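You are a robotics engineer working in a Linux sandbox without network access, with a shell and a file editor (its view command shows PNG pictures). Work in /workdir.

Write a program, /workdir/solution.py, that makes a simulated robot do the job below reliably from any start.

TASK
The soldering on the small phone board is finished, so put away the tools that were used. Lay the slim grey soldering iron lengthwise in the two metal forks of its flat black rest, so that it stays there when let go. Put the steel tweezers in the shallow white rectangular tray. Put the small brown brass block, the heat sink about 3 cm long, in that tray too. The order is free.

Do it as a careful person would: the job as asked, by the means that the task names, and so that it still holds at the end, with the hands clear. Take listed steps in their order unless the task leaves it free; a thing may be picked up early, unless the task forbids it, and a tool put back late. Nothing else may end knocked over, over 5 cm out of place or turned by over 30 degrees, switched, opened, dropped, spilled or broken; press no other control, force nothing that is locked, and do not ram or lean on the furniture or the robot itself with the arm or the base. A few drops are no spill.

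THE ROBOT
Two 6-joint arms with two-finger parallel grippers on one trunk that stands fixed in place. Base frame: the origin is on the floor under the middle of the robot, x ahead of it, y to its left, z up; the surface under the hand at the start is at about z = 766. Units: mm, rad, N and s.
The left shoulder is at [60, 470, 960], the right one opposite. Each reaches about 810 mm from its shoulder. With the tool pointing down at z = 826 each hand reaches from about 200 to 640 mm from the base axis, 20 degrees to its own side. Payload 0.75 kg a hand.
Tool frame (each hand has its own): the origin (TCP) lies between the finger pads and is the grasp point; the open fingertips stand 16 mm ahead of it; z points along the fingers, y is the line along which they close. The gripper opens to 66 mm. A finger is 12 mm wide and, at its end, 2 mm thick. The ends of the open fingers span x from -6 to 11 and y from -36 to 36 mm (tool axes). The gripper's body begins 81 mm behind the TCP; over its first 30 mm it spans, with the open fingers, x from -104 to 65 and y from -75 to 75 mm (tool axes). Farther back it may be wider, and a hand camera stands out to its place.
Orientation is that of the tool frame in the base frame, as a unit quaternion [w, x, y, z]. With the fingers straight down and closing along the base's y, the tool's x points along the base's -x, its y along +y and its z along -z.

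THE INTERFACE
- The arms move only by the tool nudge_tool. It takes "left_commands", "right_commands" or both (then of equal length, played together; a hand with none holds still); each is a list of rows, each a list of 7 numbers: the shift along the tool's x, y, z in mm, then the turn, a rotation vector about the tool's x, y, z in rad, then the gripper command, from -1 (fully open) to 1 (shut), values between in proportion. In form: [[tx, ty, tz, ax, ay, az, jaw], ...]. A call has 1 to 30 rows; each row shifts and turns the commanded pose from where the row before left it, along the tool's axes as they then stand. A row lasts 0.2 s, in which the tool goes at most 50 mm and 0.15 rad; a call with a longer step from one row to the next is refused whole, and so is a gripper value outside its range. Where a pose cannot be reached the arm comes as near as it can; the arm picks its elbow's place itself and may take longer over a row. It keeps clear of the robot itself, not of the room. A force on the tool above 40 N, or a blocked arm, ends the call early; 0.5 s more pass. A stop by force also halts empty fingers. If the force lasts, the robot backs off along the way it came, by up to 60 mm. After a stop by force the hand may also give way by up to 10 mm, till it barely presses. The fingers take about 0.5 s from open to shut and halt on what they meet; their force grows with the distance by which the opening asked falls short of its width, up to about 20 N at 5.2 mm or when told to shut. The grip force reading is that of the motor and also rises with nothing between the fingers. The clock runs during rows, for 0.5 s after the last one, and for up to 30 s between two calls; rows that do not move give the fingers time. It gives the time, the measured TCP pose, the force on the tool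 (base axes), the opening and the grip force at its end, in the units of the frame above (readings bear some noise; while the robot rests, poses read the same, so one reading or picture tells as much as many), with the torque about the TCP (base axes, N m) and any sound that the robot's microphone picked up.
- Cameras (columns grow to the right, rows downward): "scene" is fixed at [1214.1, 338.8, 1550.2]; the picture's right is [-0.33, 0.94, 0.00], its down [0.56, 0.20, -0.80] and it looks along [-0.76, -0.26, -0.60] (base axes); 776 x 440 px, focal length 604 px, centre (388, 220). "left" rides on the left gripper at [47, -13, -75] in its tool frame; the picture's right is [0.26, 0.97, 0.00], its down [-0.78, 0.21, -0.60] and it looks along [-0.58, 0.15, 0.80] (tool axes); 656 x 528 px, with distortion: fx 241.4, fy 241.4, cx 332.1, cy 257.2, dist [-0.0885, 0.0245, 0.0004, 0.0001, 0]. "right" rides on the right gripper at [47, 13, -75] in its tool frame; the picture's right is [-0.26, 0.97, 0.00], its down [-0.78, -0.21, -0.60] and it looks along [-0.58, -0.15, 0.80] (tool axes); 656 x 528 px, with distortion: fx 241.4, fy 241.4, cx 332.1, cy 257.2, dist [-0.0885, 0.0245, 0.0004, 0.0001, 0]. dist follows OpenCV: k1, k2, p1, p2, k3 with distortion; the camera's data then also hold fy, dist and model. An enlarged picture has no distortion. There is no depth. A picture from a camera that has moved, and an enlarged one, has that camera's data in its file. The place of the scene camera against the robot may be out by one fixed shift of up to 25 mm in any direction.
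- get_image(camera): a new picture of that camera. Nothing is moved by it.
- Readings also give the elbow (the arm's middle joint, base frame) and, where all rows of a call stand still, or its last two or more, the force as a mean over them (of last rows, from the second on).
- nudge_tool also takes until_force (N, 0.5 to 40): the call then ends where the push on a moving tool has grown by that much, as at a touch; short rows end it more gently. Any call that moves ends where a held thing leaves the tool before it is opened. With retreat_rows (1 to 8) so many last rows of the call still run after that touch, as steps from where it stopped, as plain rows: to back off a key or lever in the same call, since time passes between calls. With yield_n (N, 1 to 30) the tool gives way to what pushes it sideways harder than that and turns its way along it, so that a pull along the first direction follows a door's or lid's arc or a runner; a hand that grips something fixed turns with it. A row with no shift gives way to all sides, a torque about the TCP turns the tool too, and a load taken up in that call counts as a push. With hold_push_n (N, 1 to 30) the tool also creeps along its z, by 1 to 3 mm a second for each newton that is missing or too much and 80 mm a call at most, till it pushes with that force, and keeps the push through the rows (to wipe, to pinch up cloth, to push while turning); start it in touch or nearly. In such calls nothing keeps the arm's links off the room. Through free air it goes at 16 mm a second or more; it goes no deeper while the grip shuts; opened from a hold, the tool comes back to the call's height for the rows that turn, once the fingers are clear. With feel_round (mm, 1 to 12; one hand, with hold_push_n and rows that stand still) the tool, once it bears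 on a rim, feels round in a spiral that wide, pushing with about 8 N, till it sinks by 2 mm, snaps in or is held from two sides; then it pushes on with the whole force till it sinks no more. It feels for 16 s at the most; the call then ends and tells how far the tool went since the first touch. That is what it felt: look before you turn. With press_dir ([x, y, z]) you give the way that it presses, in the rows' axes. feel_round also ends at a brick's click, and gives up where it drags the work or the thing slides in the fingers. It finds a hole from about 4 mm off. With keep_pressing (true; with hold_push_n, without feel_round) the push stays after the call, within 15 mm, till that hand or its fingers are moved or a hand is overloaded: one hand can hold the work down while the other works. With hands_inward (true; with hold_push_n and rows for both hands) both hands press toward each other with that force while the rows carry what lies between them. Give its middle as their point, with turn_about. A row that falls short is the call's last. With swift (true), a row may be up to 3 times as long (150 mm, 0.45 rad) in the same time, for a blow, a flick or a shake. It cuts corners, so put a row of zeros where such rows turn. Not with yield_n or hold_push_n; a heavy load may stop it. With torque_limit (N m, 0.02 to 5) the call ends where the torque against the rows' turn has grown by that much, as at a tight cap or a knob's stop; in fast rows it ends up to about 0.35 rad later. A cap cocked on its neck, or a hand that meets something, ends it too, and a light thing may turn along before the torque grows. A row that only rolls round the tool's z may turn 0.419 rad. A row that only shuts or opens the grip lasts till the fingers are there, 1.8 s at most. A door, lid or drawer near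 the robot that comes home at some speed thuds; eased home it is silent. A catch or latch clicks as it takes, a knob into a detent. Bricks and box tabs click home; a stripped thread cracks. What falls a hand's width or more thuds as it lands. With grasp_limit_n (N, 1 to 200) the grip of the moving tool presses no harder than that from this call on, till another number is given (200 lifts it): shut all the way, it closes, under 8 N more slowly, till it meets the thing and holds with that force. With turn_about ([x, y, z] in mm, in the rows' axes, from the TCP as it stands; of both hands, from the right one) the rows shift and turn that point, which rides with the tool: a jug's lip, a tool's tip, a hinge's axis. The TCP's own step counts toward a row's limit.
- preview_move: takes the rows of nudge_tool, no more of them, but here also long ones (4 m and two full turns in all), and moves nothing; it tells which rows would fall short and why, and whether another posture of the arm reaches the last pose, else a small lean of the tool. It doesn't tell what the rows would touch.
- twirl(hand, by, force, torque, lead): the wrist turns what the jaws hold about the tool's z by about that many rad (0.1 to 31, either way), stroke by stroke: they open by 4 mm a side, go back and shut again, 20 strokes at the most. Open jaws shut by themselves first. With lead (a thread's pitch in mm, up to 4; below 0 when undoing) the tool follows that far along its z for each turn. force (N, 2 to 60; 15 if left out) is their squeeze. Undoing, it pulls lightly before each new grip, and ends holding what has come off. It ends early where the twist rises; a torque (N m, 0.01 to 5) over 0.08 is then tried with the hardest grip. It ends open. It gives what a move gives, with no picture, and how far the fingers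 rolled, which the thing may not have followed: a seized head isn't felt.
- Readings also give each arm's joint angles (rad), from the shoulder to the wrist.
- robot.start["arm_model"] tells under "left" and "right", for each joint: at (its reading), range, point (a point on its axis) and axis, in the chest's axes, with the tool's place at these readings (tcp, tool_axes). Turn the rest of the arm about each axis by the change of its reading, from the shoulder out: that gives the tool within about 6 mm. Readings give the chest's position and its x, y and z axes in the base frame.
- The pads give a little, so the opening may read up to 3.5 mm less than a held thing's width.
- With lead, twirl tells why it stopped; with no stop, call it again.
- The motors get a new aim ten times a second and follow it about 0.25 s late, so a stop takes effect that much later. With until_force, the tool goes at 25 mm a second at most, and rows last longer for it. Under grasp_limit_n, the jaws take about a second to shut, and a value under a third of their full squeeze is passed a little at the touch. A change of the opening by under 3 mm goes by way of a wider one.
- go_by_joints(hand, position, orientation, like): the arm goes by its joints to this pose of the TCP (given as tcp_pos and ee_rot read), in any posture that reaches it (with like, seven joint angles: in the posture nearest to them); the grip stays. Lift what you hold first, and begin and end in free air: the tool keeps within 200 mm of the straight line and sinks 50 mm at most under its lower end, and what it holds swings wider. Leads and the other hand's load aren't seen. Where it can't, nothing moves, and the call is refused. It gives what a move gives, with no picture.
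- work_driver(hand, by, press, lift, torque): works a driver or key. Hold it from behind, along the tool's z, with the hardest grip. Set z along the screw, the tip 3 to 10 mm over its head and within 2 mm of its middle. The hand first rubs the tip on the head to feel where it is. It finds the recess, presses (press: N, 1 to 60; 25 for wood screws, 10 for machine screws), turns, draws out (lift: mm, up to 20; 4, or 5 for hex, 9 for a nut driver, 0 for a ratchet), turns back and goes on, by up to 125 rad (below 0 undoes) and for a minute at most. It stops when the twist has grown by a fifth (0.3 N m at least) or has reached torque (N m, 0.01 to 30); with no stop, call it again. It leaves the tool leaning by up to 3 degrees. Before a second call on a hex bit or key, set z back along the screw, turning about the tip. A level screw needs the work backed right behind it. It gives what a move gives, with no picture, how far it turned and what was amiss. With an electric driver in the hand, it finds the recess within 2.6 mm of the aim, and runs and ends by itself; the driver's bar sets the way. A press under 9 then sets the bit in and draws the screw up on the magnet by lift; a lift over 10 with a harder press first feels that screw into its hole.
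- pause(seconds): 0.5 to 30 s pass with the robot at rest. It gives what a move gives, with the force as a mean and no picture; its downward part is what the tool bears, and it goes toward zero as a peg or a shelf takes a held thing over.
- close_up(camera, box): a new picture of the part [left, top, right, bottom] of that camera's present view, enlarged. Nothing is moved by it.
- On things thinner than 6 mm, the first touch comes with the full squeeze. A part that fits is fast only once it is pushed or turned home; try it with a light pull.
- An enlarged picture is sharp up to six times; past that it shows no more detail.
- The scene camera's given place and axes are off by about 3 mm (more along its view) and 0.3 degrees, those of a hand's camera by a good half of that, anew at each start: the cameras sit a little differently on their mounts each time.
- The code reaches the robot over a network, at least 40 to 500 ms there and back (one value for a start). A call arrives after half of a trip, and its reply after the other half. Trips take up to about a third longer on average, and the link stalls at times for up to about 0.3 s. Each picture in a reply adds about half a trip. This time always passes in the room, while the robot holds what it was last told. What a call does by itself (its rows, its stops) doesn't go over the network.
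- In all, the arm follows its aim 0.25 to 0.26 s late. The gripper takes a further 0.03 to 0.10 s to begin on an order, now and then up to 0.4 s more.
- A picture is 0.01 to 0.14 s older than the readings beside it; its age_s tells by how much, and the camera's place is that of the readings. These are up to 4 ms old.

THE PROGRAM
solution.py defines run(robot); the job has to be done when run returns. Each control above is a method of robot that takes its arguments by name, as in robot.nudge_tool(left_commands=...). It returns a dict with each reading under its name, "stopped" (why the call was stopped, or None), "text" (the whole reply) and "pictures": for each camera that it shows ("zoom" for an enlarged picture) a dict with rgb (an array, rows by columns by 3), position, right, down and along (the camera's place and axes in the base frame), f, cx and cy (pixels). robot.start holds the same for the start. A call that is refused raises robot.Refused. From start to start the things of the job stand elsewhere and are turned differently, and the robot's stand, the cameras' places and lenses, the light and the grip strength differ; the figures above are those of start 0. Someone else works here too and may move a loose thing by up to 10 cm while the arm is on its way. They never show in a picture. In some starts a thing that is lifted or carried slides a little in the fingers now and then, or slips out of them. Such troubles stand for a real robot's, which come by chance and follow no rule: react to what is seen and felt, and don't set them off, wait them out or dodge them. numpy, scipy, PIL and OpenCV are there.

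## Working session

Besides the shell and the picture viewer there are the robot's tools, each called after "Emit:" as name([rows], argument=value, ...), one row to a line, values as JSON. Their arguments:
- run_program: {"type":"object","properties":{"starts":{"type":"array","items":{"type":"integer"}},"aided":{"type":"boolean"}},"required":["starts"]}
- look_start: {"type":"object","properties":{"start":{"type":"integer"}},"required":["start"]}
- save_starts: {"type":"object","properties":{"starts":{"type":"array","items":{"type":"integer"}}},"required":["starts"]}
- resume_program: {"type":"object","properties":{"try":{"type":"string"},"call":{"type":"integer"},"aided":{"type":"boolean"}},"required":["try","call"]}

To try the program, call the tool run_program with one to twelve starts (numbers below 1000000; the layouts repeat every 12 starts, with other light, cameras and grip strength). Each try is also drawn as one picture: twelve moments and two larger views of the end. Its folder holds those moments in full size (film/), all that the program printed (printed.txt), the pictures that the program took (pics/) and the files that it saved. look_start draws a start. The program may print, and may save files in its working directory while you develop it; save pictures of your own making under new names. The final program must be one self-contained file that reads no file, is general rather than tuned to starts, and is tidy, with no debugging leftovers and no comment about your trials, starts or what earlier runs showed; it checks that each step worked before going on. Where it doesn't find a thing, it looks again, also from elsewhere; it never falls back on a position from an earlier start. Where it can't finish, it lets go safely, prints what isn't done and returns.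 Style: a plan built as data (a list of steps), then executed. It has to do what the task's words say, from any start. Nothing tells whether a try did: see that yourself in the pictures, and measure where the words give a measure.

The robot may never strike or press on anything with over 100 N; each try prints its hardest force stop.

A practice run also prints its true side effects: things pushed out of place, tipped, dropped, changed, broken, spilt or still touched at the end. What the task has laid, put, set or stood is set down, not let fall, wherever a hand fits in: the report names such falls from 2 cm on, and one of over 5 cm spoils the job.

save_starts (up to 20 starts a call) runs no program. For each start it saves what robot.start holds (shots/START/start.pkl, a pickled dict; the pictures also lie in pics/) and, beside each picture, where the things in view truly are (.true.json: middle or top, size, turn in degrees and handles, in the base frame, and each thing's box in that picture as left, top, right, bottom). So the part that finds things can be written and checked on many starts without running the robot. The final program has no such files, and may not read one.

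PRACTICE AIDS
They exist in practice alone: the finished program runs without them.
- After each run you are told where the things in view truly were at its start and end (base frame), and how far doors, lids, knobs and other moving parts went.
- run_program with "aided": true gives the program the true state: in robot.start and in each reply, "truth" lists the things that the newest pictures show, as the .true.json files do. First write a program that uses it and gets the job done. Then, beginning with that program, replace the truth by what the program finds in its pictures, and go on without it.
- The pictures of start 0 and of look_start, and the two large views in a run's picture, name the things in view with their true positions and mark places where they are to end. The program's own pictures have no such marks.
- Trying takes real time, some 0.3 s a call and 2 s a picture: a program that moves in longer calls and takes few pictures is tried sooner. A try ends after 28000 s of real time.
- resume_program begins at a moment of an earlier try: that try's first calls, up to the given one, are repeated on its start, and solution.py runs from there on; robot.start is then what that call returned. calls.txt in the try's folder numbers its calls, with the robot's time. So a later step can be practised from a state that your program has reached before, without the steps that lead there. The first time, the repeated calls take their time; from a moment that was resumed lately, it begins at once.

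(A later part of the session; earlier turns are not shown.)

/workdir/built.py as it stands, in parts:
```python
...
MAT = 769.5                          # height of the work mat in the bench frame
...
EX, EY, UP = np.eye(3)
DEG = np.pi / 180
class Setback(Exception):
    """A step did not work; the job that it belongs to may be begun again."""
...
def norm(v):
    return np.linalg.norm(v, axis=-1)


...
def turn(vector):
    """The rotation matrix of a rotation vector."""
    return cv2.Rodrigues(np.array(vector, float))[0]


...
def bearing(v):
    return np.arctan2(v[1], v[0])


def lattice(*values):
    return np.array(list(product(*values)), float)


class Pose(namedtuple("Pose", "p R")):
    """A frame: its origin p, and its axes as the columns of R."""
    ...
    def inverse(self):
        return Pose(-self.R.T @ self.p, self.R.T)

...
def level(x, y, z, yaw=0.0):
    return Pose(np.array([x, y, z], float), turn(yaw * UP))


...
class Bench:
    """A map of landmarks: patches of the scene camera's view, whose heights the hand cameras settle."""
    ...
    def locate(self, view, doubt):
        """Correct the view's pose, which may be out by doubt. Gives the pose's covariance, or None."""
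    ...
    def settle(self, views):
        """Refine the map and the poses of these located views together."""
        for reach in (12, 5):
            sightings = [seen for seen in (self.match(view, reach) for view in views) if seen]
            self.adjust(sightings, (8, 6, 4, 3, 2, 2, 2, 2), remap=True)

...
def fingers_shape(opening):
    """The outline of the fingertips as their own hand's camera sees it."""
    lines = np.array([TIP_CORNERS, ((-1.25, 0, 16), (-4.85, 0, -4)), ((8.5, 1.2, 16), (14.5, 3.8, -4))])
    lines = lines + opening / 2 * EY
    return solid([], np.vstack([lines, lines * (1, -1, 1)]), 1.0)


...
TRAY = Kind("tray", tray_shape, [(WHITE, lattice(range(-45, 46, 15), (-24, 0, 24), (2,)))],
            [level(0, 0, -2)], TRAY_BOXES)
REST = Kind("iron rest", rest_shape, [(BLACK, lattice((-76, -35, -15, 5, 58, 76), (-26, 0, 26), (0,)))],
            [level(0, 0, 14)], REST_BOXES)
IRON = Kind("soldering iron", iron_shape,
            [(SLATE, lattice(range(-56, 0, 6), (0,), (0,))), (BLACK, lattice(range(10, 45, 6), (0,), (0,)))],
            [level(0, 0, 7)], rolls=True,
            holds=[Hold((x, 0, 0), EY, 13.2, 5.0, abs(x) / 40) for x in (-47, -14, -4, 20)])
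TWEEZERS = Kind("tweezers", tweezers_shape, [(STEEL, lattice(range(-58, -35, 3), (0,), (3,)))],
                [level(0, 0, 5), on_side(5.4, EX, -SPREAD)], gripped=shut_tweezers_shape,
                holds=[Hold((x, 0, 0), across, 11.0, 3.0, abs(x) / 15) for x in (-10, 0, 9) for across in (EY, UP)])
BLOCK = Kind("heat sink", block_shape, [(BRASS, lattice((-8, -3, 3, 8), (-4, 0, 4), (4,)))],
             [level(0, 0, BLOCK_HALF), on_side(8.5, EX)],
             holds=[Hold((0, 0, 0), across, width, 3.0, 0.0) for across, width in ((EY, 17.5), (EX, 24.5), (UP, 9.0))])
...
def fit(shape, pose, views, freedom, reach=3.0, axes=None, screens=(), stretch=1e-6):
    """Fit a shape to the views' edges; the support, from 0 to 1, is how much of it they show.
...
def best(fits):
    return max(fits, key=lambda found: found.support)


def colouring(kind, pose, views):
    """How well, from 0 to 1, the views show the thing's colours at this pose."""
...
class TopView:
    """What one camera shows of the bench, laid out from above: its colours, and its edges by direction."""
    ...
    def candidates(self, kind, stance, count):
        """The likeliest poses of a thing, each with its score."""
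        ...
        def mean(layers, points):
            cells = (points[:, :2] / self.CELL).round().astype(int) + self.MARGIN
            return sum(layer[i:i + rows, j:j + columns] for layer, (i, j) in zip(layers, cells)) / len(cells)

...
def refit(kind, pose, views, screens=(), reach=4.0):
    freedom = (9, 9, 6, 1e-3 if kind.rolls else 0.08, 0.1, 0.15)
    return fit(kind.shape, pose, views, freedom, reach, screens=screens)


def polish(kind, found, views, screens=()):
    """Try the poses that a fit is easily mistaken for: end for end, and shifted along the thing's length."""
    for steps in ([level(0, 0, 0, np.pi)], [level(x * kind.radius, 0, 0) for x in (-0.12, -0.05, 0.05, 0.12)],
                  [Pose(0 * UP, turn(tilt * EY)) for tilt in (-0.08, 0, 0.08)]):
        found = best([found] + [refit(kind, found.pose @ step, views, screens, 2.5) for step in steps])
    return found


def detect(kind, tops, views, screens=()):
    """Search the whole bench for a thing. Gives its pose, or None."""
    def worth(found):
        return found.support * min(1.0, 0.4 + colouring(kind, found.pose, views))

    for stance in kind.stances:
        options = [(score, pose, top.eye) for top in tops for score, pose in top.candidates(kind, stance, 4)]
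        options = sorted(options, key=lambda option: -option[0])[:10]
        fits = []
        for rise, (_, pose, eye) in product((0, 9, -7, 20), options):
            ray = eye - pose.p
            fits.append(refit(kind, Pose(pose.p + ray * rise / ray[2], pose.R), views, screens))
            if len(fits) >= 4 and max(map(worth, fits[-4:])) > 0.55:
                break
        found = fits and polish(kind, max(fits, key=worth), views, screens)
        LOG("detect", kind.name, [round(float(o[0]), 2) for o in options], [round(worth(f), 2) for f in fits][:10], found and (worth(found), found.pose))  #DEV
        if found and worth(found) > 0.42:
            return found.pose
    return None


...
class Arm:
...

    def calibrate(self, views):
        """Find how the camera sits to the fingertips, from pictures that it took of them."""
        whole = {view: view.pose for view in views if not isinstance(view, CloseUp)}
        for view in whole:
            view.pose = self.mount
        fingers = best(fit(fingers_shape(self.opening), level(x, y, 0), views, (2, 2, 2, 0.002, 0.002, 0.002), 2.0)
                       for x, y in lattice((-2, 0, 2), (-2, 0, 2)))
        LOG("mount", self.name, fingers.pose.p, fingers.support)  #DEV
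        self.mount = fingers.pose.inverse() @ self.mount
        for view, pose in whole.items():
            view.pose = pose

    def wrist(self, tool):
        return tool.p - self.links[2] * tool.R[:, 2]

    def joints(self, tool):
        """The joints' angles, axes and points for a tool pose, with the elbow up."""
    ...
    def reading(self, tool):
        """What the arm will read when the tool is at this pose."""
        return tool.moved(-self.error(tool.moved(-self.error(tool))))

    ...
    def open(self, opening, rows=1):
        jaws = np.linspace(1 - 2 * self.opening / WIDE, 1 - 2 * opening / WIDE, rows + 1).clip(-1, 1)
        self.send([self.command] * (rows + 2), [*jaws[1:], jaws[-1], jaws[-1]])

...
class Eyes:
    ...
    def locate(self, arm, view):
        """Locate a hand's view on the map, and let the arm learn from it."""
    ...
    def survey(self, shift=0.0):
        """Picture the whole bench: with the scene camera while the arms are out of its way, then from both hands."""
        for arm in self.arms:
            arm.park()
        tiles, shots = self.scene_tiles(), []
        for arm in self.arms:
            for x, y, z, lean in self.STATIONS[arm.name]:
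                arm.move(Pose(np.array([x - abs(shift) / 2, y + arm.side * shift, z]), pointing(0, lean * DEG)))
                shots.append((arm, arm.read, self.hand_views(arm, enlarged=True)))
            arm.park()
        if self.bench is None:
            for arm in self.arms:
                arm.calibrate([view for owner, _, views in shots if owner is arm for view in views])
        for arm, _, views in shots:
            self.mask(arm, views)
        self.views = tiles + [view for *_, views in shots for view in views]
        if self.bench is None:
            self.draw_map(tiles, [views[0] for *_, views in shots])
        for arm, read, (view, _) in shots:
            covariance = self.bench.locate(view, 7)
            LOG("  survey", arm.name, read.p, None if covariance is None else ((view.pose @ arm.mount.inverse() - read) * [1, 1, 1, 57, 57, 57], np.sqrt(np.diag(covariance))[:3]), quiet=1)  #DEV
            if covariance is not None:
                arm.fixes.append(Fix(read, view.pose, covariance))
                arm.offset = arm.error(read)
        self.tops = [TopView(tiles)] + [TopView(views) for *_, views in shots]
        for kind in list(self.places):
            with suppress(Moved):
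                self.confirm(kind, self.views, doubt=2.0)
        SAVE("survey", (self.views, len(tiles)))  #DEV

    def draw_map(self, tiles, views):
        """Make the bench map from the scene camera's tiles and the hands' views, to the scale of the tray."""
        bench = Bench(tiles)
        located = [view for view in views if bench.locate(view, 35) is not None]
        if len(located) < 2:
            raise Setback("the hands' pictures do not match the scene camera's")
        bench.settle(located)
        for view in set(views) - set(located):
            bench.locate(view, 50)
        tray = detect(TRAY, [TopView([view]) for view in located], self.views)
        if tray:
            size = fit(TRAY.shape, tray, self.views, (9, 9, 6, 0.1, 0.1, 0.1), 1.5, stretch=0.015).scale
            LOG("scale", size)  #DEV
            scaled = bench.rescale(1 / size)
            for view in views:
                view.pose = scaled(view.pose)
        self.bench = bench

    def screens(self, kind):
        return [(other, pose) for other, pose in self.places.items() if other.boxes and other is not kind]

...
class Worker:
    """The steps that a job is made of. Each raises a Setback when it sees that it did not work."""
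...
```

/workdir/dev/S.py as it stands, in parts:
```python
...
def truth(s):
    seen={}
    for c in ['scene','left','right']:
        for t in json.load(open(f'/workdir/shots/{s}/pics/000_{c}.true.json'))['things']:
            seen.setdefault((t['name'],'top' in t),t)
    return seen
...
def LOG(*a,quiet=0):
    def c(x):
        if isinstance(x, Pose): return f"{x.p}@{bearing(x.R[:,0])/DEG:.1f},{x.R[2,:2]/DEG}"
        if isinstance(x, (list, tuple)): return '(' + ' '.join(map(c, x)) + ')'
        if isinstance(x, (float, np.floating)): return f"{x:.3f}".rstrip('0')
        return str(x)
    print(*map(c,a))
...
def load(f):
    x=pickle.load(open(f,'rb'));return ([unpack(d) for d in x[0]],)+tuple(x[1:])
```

```bash
cd /workdir && cat > dev/ed.py <<'E'
def sub(f,a,b):
    f='/workdir/src/'+[x for x in __import__('os').listdir('/workdir/src') if x.startswith(f)][0] if f[0].isdigit() else f
    s=open(f).read(); assert s.count(a)==1,(f,a,s.count(a)); open(f,'w').write(s.replace(a,b))
def between(f,a,b,new):
    f='/workdir/src/'+[x for x in __import__('os').listdir('/workdir/src') if x.startswith(f)][0] if f[0].isdigit() else f
    s=open(f).read(); assert s.count(a)==1,(f,a,s.count(a)); i=s.index(a); j=s.index(b,i+1); open(f,'w').write(s[:i]+new+s[j:])
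E
cat >> dev/S.py <<'E'
def SHOW(*a): pass
def SAVE(*a): pass
def POSE(arm, t):
    r = arm.reading(t)
    return f"{t.p} yaw {bearing(t.R[:,1])/DEG-90:.0f} z {t.R[:,2]} span {norm(arm.wrist(r)-arm.shoulder):.0f} q {arm.joints(r)[0]}"
class Replay:
    class Refused(Exception): pass
    def __init__(s,d):
        s.rec=pickle.load(open(d+'/rec.pkl','rb'))
        for _,_,r in s.rec:
            for p in r['pictures'].values(): p['rgb']=cv2.imdecode(p['rgb'],-1)
        s.start=s.rec[0][2]; s.i=1; s.truth={}
        for _,_,r in s.rec:
            for t in r.get('truth') or []: s.truth.setdefault((t['name'],'top' in t),t)
    def nudge_tool(s,**k):
        if s.i<len(s.rec) and s.rec[s.i][0]=='nudge_tool' and list(k)[0] in s.rec[s.i][1]: s.i+=1
        return s.rec[s.i-1][2]
    def pic(s,n):
        while s.rec[s.i][0]!=n: s.i+=1
        s.i+=1; return s.rec[s.i-1][2]
    def get_image(s,**k): return s.pic('get_image')
    def close_up(s,**k): return s.pic('close_up')
NAMES={'soldering iron':'soldering iron','iron rest':'iron rest','tweezers':'steel tweezers','tray':'parts tray','heat sink':'brass heat sink'}
E
cd dev && python3 - <<'E'
from ed import *
between('50','    def calibrate(self, views):','    def wrist(self','''    def calibrate(self, views):
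        """Find how the camera sits to the fingertips, from its views of them, which are posed in the tool frame."""
        fingers = best(fit(fingers_shape(self.opening), level(x, y, 0), views, (2, 2, 2, 0.002, 0.002, 0.002), 2.0)
                       for x, y in lattice((-2, 0, 2), (-2, 0, 2)))
        LOG("mount", self.name, fingers.pose.p, fingers.support)  #DEV
        self.mount = fingers.pose.inverse() @ self.mount

''')
sub('60','''        if self.bench is None:
            for arm in self.arms:
                arm.calibrate([view for owner, _, views in shots if owner is arm for view in views])
''','''        if self.bench is None:
            self.calibrate(shots)
''')
between('60','    def draw_map(self','    def screens(self','''    def calibrate(self, shots):
        for arm, _, (view, _) in shots:
            view.pose = arm.mount
        for arm in self.arms:
            arm.calibrate([view for owner, _, views in shots if owner is arm for view in views])
        for arm, read, (view, _) in shots:
            view.pose = read @ arm.mount

    def draw_map(self, tiles, views):
        """Make the bench map. Its scale comes roughly from the hands' heights, then from things of known size."""
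        def rescale(factor):
            scaled = bench.rescale(factor)
            for view in views:
                view.pose = scaled(view.pose)

        bench, heights = Bench(tiles), {view: view.pose.p[2] - MAT for view in views}
        located = [view for view in views if bench.locate(view, 35) is not None]
        if len(located) < 2:
            raise Setback("the hands' pictures do not match the scene camera's")
        bench.settle(located)
        located += [view for view in views if view not in located and bench.locate(view, 50) is not None]
        LOG("scale", len(located), np.array([heights[view] / (view.pose.p[2] - MAT) for view in located]) * 100)  #DEV
        rescale(np.mean([heights[view] / (view.pose.p[2] - MAT) for view in located]))
        tops, sizes = [TopView([view]) for view in located], []
        for kind in (TRAY, REST):
            if pose := detect(kind, tops, self.views):
                sizes.append(best(fit(kind.shape, pose, self.views, (9, 9, 6, 0.1, 0.1, 0.1), reach, stretch=0.015)
                                  for reach in (1.0, 2.5)).scale)
        LOG("scale", sizes)  #DEV
        rescale(1 / np.mean(sizes or 1))
        self.bench = bench

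''')
E
cat > t22.py <<'E'
import S
from S import *
for d in sys.argv[1:]:
    r=Replay(d); out=[]
    S.LOG=lambda *a,quiet=0: out.append(a) if a[0] in('scale','detect') else None
    w=Worker(r); t=time.time(); w.eyes.survey()
    for k in (IRON,REST,TWEEZERS,TRAY,BLOCK):
        w.places[k]=detect(k,w.eyes.tops,w.eyes.views,w.eyes.screens(k))
        if w.places[k] is None: print('MISSING',k.name); del w.places[k]
    ks=[k for k in w.places if k is not REST]
    A=np.array([w.places[k].p[:2] for k in ks]); B=np.array([(r.truth.get((NAMES[k.name],False)) or {'centre':r.truth[NAMES[k.name],True]['top']})['centre'][:2] for k in ks])
    a=(A-A.mean(0))@[1,1j]; b=(B-B.mean(0))@[1,1j]; c=np.vdot(b,a)/np.vdot(b,b)
    print(d[-7:],'cam',r.start['pictures']['scene']['position'],'scale %.3f'%abs(c),'res',abs(a-c*b),[np.round(o[-1],3).tolist() for o in out if o[0]=='scale'],'t %.0f'%(time.time()-t))
    print('     ',[(o[1][:6],round(float(o[-1][0]),2)) for o in out if o[0]=='detect'],'z',np.array([p.p[2] for p in w.places.values()]),'rest yaw %.0f'%(bearing(w.places[REST].R[:,0])/DEG))
E
cd .. && (OMP_NUM_THREADS=1 python3 dev/t22.py runs/008_start{3,5,20,21,22,23} > /tmp/a 2>&1 & OMP_NUM_THREADS=1 python3 dev/t22.py runs/008_start{24,25,26,27,28,29} > /tmp/b 2>&1; wait; cat /tmp/a /tmp/b)
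```

```text
_start3 cam [ 947.5  303.5 1269.6] scale 1.003 res [1.34 3.2  1.55 0.68] [[95.788, 95.687, 96.964, 96.596], [1.004, 0.997]] t 59
      [('tray', 0.76), ('iron r', 0.65), ('solder', 0.68), ('iron r', 0.65), ('tweeze', 0.66), ('tray', 0.77), ('heat s', 0.65)] z [776.14 786.72 774.32 767.79 773.35] rest yaw -27
_start5 cam [ 838.4  111.8 1478.1] scale 1.003 res [1.15 3.66 1.48 1.5 ] [[97.041, 97.422, 96.995, 97.286], [1.0, 0.996]] t 56
      [('tray', 0.82), ('iron r', 0.68), ('solder', 0.74), ('iron r', 0.68), ('tweeze', 0.72), ('tray', 0.82), ('heat s', 0.7)] z [776.34 784.38 774.39 767.7  773.77] rest yaw -32
start20 cam [ 830.6  344.7 1424.5] scale 1.000 res [1.12 3.58 1.44 1.54] [[97.506, 97.814, 97.817, 97.98], [0.996, 0.993]] t 64
      [('tray', 0.74), ('iron r', 0.6), ('solder', 0.77), ('iron r', 0.62), ('tweeze', 0.71), ('tray', 0.77), ('heat s', 0.69)] z [776.02 786.51 774.31 767.57 774.02] rest yaw -27
start21 cam [ 867.7   36.5 1465.2] scale 1.005 res [2.11 3.94 0.96 1.83] [[96.88, 97.39, 98.557, 98.628], [1.001, 0.993]] t 62
      [('tray', 0.81), ('iron r', 0.64), ('solder', 0.74), ('iron r', 0.65), ('tweeze', 0.75), ('tray', 0.8), ('heat s', 0.66)] z [775.64 786.03 774.11 767.78 774.64] rest yaw -30
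start22 cam [ 847.1  174.2 1414.1] scale 1.004 res [1.36 3.53 1.19 1.64] [[100.092, 100.131, 98.191, 98.946], [1.007, 1.007]] t 77
      [('tray', 0.77), ('iron r', 0.67), ('solder', 0.76), ('iron r', 0.69), ('tweeze', 0.8), ('tray', 0.81), ('heat s', 0.63)] z [775.99 786.5  774.37 767.61 773.94] rest yaw -27
start23 cam [ 922.8  286.  1385.5] scale 1.002 res [1.13 3.07 1.52 0.67] [[93.478, 93.792, 94.813, 94.132], [0.985, 0.98]] t 55
      [('tray', 0.69), ('iron r', 0.57), ('solder', 0.76), ('iron r', 0.66), ('tweeze', 0.74), ('tray', 0.72), ('heat s', 0.68)] z [776.19 785.86 774.63 768.05 773.92] rest yaw -30
start24 cam [ 743.8 -279.3 1449.4] scale 1.006 res [1.48 3.54 1.72 1.6 ] [[98.12, 97.409, 96.921, 96.931], [1.002, 0.997]] t 60
      [('tray', 0.78), ('iron r', 0.67), ('solder', 0.76), ('iron r', 0.6), ('tweeze', 0.74), ('tray', 0.78), ('heat s', 0.72)] z [775.71 782.76 774.18 767.86 774.15] rest yaw 150
start25 cam [ 738.1 -408.6 1337.1] scale 1.005 res [1.77 3.62 1.13 1.64] [[97.718, 97.407, 98.696, 98.202], [1.011, 1.002]] t 64
      [('tray', 0.71), ('iron r', 0.66), ('solder', 0.77), ('iron r', 0.66), ('tweeze', 0.7), ('tray', 0.73), ('heat s', 0.69)] z [775.95 785.71 774.38 767.92 774.18] rest yaw -30
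start26 cam [ 981.8   66.9 1335.5] scale 1.003 res [0.91 2.63 1.49 0.83] [[96.216, 96.567, 96.271, 96.498], [0.997, 0.991]] t 61
      [('tray', 0.74), ('iron r', 0.62), ('solder', 0.7), ('iron r', 0.63), ('tweeze', 0.65), ('tray', 0.75), ('heat s', 0.68)] z [775.87 786.02 774.81 767.64 774.41] rest yaw -30
start27 cam [ 816.5  232.1 1462.8] scale 0.999 res [1.31 3.28 1.7  0.57] [[96.546, 96.389, 97.961, 97.814], [1.009, 1.006]] t 59
      [('tray', 0.72), ('iron r', 0.68), ('solder', 0.73), ('iron r', 0.69), ('tweeze', 0.77), ('tray', 0.8), ('heat s', 0.64)] z [775.79 785.98 774.32 767.79 774.29] rest yaw -27
start28 cam [ 923.4  301.4 1346.1] scale 1.003 res [1.65 3.34 1.01 1.28] [[96.231, 96.304, 98.485, 98.177], [1.007, 0.998]] t 67
      [('tray', 0.73), ('iron r', 0.65), ('solder', 0.7), ('iron r', 0.65), ('tweeze', 0.73), ('tray', 0.76), ('heat s', 0.71)] z [775.75 785.69 774.11 767.76 774.59] rest yaw -30
start29 cam [ 659.7  342.3 1520.2] scale 1.002 res [1.19 3.83 1.57 1.58] [[98.227, 98.464, 98.075, 97.998], [1.006, 1.002]] t 53
      [('tray', 0.79), ('iron r', 0.67), ('solder', 0.75), ('iron r', 0.67), ('tweeze', 0.8), ('tray', 0.82), ('heat s', 0.71)] z [775.96 784.59 773.84 767.73 774.55] rest yaw -32
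```

```bash
cd /workdir/dev && mkdir -p sv && cat > t23.py <<'E'
import S
from S import *
S.LOG=lambda *a,quiet=0:None
for d in sys.argv[1:]:
    r=Replay(d); w=Worker(r); w.eyes.survey()
    P={}
    for k in (IRON,REST,TRAY,TWEEZERS,BLOCK): P[k.name]=tuple(detect(k,w.eyes.tops,w.eyes.views))
    pk=[dict(rgb=cv2.imencode('.png', v.rgb)[1], clear=cv2.imencode('.png', v.clear)[1], pose=tuple(v.pose), focal=v.focal, centre=v.centre, dist=v.dist, white=v.white) for v in w.eyes.views]
    pickle.dump((pk,len(pk)-8,P),open('dev/sv/'+d.split('start')[1]+'.pkl','wb'))
    print(d,[(n[:6],p[0].round(0).tolist(),round(bearing(p[1][:,0])/DEG)) for n,p in P.items()])
E
python3 - <<'E'
from ed import *
between('40','def polish(kind','def detect(kind','''def polish(kind, found, views, screens=()):
    """Try the poses that a fit is easily mistaken for: end for end, shifted along its length, and tipped."""
    for steps in ([level(x * kind.radius, 0, 0, np.pi) for x in (-0.3, 0, 0.3)],
                  [level(x * kind.radius, 0, 0) for x in (-0.12, -0.05, 0.05, 0.12)],
                  [Pose(0 * UP, turn(tilt * EY)) for tilt in (-0.08, 0, 0.08)]):
        found = best([found] + [refit(kind, found.pose @ step, views, screens, 3.0) for step in steps])
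    return found


''')
sub('40','> 0.55:','> 0.63:')
E
cd .. && (OMP_NUM_THREADS=1 python3 dev/t23.py runs/008_start{3,5,20,21,22,23} > /tmp/a 2>&1 & OMP_NUM_THREADS=1 python3 dev/t23.py runs/008_start{24,25,26,27,28,29} > /tmp/b 2>&1; wait; cat /tmp/a /tmp/b | sed 's/\.0//g; s/runs.008_//')
```

```text
start3 [('solder', [349, -97, 776], 67), ('iron r', [444, -117, 787], -27), ('tray', [442, 160, 768], 90), ('tweeze', [389, 89, 774], -98), ('heat s', [592, 48, 773], 96)]
start5 [('solder', [354, -40, 776], 65), ('iron r', [448, -65, 784], -32), ('tray', [451, 216, 768], -90), ('tweeze', [397, 145, 774], -98), ('heat s', [510, 123, 774], -40)]
start20 [('solder', [408, -52, 776], 67), ('iron r', [502, -71, 787], -27), ('tray', [500, 205, 768], -90), ('tweeze', [447, 133, 774], -98), ('heat s', [559, 107, 774], -39)]
start21 [('solder', [353, -39, 776], 65), ('iron r', [450, -62, 786], -30), ('tray', [452, 217, 768], 90), ('tweeze', [398, 145, 774], -97), ('heat s', [593, 106, 775], -92)]
start22 [('solder', [362, -89, 776], 67), ('iron r', [457, -109, 787], -27), ('tray', [456, 167, 768], -90), ('tweeze', [403, 96, 774], -98), ('heat s', [535, 64, 774], -93)]
start23 [('solder', [397, 4, 776], 65), ('iron r', [494, -21, 786], -30), ('tray', [495, 259, 768], -90), ('tweeze', [441, 187, 775], -97), ('heat s', [584, 167, 774], 158)]
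start24 [('solder', [351, -18, 776], 65), ('iron r', [448, -41, 786], -30), ('tray', [449, 237, 768], -90), ('tweeze', [395, 166, 774], -98), ('heat s', [587, 106, 774], -21)]
start25 [('solder', [359, -20, 776], 65), ('iron r', [455, -43, 786], -30), ('tray', [455, 236, 768], -90), ('tweeze', [402, 164, 774], -98), ('heat s', [594, 133, 774], -64)]
start26 [('solder', [351, -35, 776], 65), ('iron r', [448, -57, 786], -29), ('tray', [448, 221, 768], -90), ('tweeze', [396, 150, 775], -99), ('heat s', [596, 96, 774], 47)]
start27 [('solder', [355, -89, 776], 67), ('iron r', [449, -108, 786], -27), ('tray', [447, 168, 768], -90), ('tweeze', [394, 96, 774], -97), ('heat s', [597, 56, 774], 95)]
start28 [('solder', [349, -51, 776], 65), ('iron r', [447, -74, 786], -30), ('tray', [446, 204, 768], -90), ('tweeze', [393, 132, 774], -97), ('heat s', [579, 109, 775], 173)]
start29 [('solder', [356, -40, 776], 65), ('iron r', [451, -65, 785], -32), ('tray', [453, 215, 768], 90), ('tweeze', [399, 144, 774], -98), ('heat s', [512, 123, 775], -40)]
```

```bash
cd /workdir/dev && cat > t24.py <<'E'
import S
from S import *
def tops_of(views,n): return [TopView(views[:n])]+[TopView(views[i:i+2]) for i in range(n,len(views),2)]
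for s in sys.argv[1:]:
    views,n,P=load(f'dev/sv/{s}.pkl'); tops=tops_of(views,n); line=s+' '
    for kind in (IRON,REST,TRAY,TWEEZERS,BLOCK):
        true=Pose(*P[kind.name]); line+=f'| {kind.name[:6]} col {colouring(kind,true,views):.2f} '
        for stance in kind.stances:
            options=sorted([(sc,p) for top in tops for sc,p in top.candidates(kind,stance,4)],key=lambda o:-o[0])
            near=[norm((p.p-true.p)[:2])<.25*kind.radius+3 and abs(p.R[:,0]@true.R[:,0])>.95 for _,p in options]
            fits=[refit(kind,p,views) for (_,p) in options[:12] if norm((p.p-true.p)[:2])>kind.radius]
            w=lambda f:f.support*min(1,.4+colouring(kind,f.pose,views))
            line+=f'rank {np.flatnonzero(near)[:3].tolist()} '
            if fits:
                f=polish(kind,max(fits,key=w),views); line+=f'{f.support:.2f}/{colouring(kind,f.pose,views):.2f} '+(f'{f.pose.p[:2].round().astype(int).tolist()} ' if kind in (TWEEZERS,BLOCK) else '')
    print(line.replace(', ',','),flush=True)
E
cd .. && (OMP_NUM_THREADS=1 python3 dev/t24.py 3 5 20 21 22 23 > /tmp/a 2>&1 & OMP_NUM_THREADS=1 python3 dev/t24.py 24 25 26 27 28 29 > /tmp/b 2>&1; wait; cat /tmp/a /tmp/b | sed 's/0\././g')
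```

```text
3 | solder col .80 rank [0,1,4] .37/.39 | iron r col .88 rank [0,1,5] .34/.68 | tray col .98 rank [0,2,3] .39/.73 | tweeze col .71 rank [0,8] .56/.70 [442,226] rank [] .64/.91 [359,-296] | heat s col .73 rank [0,1] .45/.86 [257,-187] rank [] .37/.93 [258,-177] 
5 | solder col .78 rank [0,1,4] .42/.08 | iron r col .73 rank [0,2,3] | tray col .94 rank [0,1,4] .31/.88 | tweeze col .85 rank [0,2,4] .58/.85 [362,-241] rank [] .54/.05 [570,-1] | heat s col .79 rank [0,1,2] .39/.50 [374,-290] rank [0,7,9] .47/.32 [279,-199] 
20 | solder col .88 rank [0,1,2] .37/.44 | iron r col .81 rank [0,1,2] .41/.49 | tray col .96 rank [0,1,2] .37/.62 | tweeze col .81 rank [4,16,18] .60/.28 [421,-256] rank [] .41/.67 [367,148] | heat s col .63 rank [0,1,3] .42/.60 [428,-306] rank [18] .36/.42 [291,121] 
21 | solder col .90 rank [0,1,4] .43/.07 | iron r col .92 rank [0,1,2] | tray col .97 rank [0,1,4] .29/.74 | tweeze col .93 rank [0,2] .60/.60 [619,-199] rank [6] .49/.01 [608,-203] | heat s col .90 rank [0,1,2] .48/.60 [375,-290] rank [0,12] .49/.27 [475,-285] 
22 | solder col .94 rank [0,1,4] .40/.42 | iron r col .89 rank [0,1,3] .25/.37 | tray col .98 rank [0,1] .36/.84 | tweeze col .75 rank [6,9] .54/.74 [460,235] rank [] .48/.84 [497,170] | heat s col .54 rank [0,3] .36/.39 [286,13] rank [9] .37/.58 [293,158] 
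23 | solder col .93 rank [0,1,2] .26/.09 | iron r col .88 rank [0,5,9] .30/.55 | tray col .95 rank [0,1,2] .43/.57 | tweeze col .88 rank [5,16] .50/.77 [676,-181] rank [] .38/.59 [327,19] | heat s col .82 rank [0,1,2] .42/.52 [423,-250] rank [18] .38/.28 [700,62] 
24 | solder col .92 rank [0,1,3] .34/.47 | iron r col .81 rank [0,1,4] .29/.65 | tray col .98 rank [0,1,5] .34/.80 | tweeze col .84 rank [0,2,9] .64/.70 [639,-190] rank [] .53/.01 [610,-182] | heat s col .88 rank [0,1,2] .47/.60 [373,-268] rank [7,13,15] .55/.40 [374,-265] 
25 | solder col .89 rank [0,1,3] .34/.49 | iron r col .90 rank [0,1,2] .43/.68 | tray col .97 rank [0,1,2] .31/.68 | tweeze col .91 rank [0,2] .56/.82 [353,-268] rank [] .46/.52 [313,-105] | heat s col .86 rank [0,1,2] .42/.65 [379,-271] rank [0,5] .46/.38 [379,-262] 
26 | solder col .87 rank [0,1,3] .44/.67 | iron r col .91 rank [0,1,2] | tray col .98 rank [0,2,4] .32/.94 | tweeze col .75 rank [0,3,5] .57/.60 [366,-295] rank [5] .43/.40 [307,-40] | heat s col .77 rank [0,1,2] .40/.58 [374,-287] rank [1,13] .57/.29 [278,-146] 
27 | solder col .84 rank [0,1,4] .38/.45 | iron r col .75 rank [0,1,4] .34/.50 | tray col .97 rank [0,1,4] .31/.67 | tweeze col .66 rank [0,4] .56/.84 [450,233] rank [] .47/.89 [487,165] | heat s col .78 rank [0,1,12] .39/.86 [263,-179] rank [2,17] .56/.36 [278,-184] 
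28 | solder col .88 rank [0,1,5] .34/.27 | iron r col .90 rank [0,1,2] .27/.54 | tray col .97 rank [0,1,2] .39/.91 | tweeze col .80 rank [5] .51/.87 [404,205] rank [] .45/.80 [618,-219] | heat s col .79 rank [0,1,2] .42/.61 [372,-302] rank [] .46/.58 [376,-309] 
29 | solder col .87 rank [0,1,2] .38/.56 | iron r col .86 rank [0,1,2] | tray col .96 rank [0,1,2] .33/.72 | tweeze col .84 rank [2,4] .51/.94 [447,-177] rank [] .47/.01 [582,-192] | heat s col .74 rank [0,1,2] .43/.69 [377,-293] rank [2,4,15] .47/.42 [359,353] 
```

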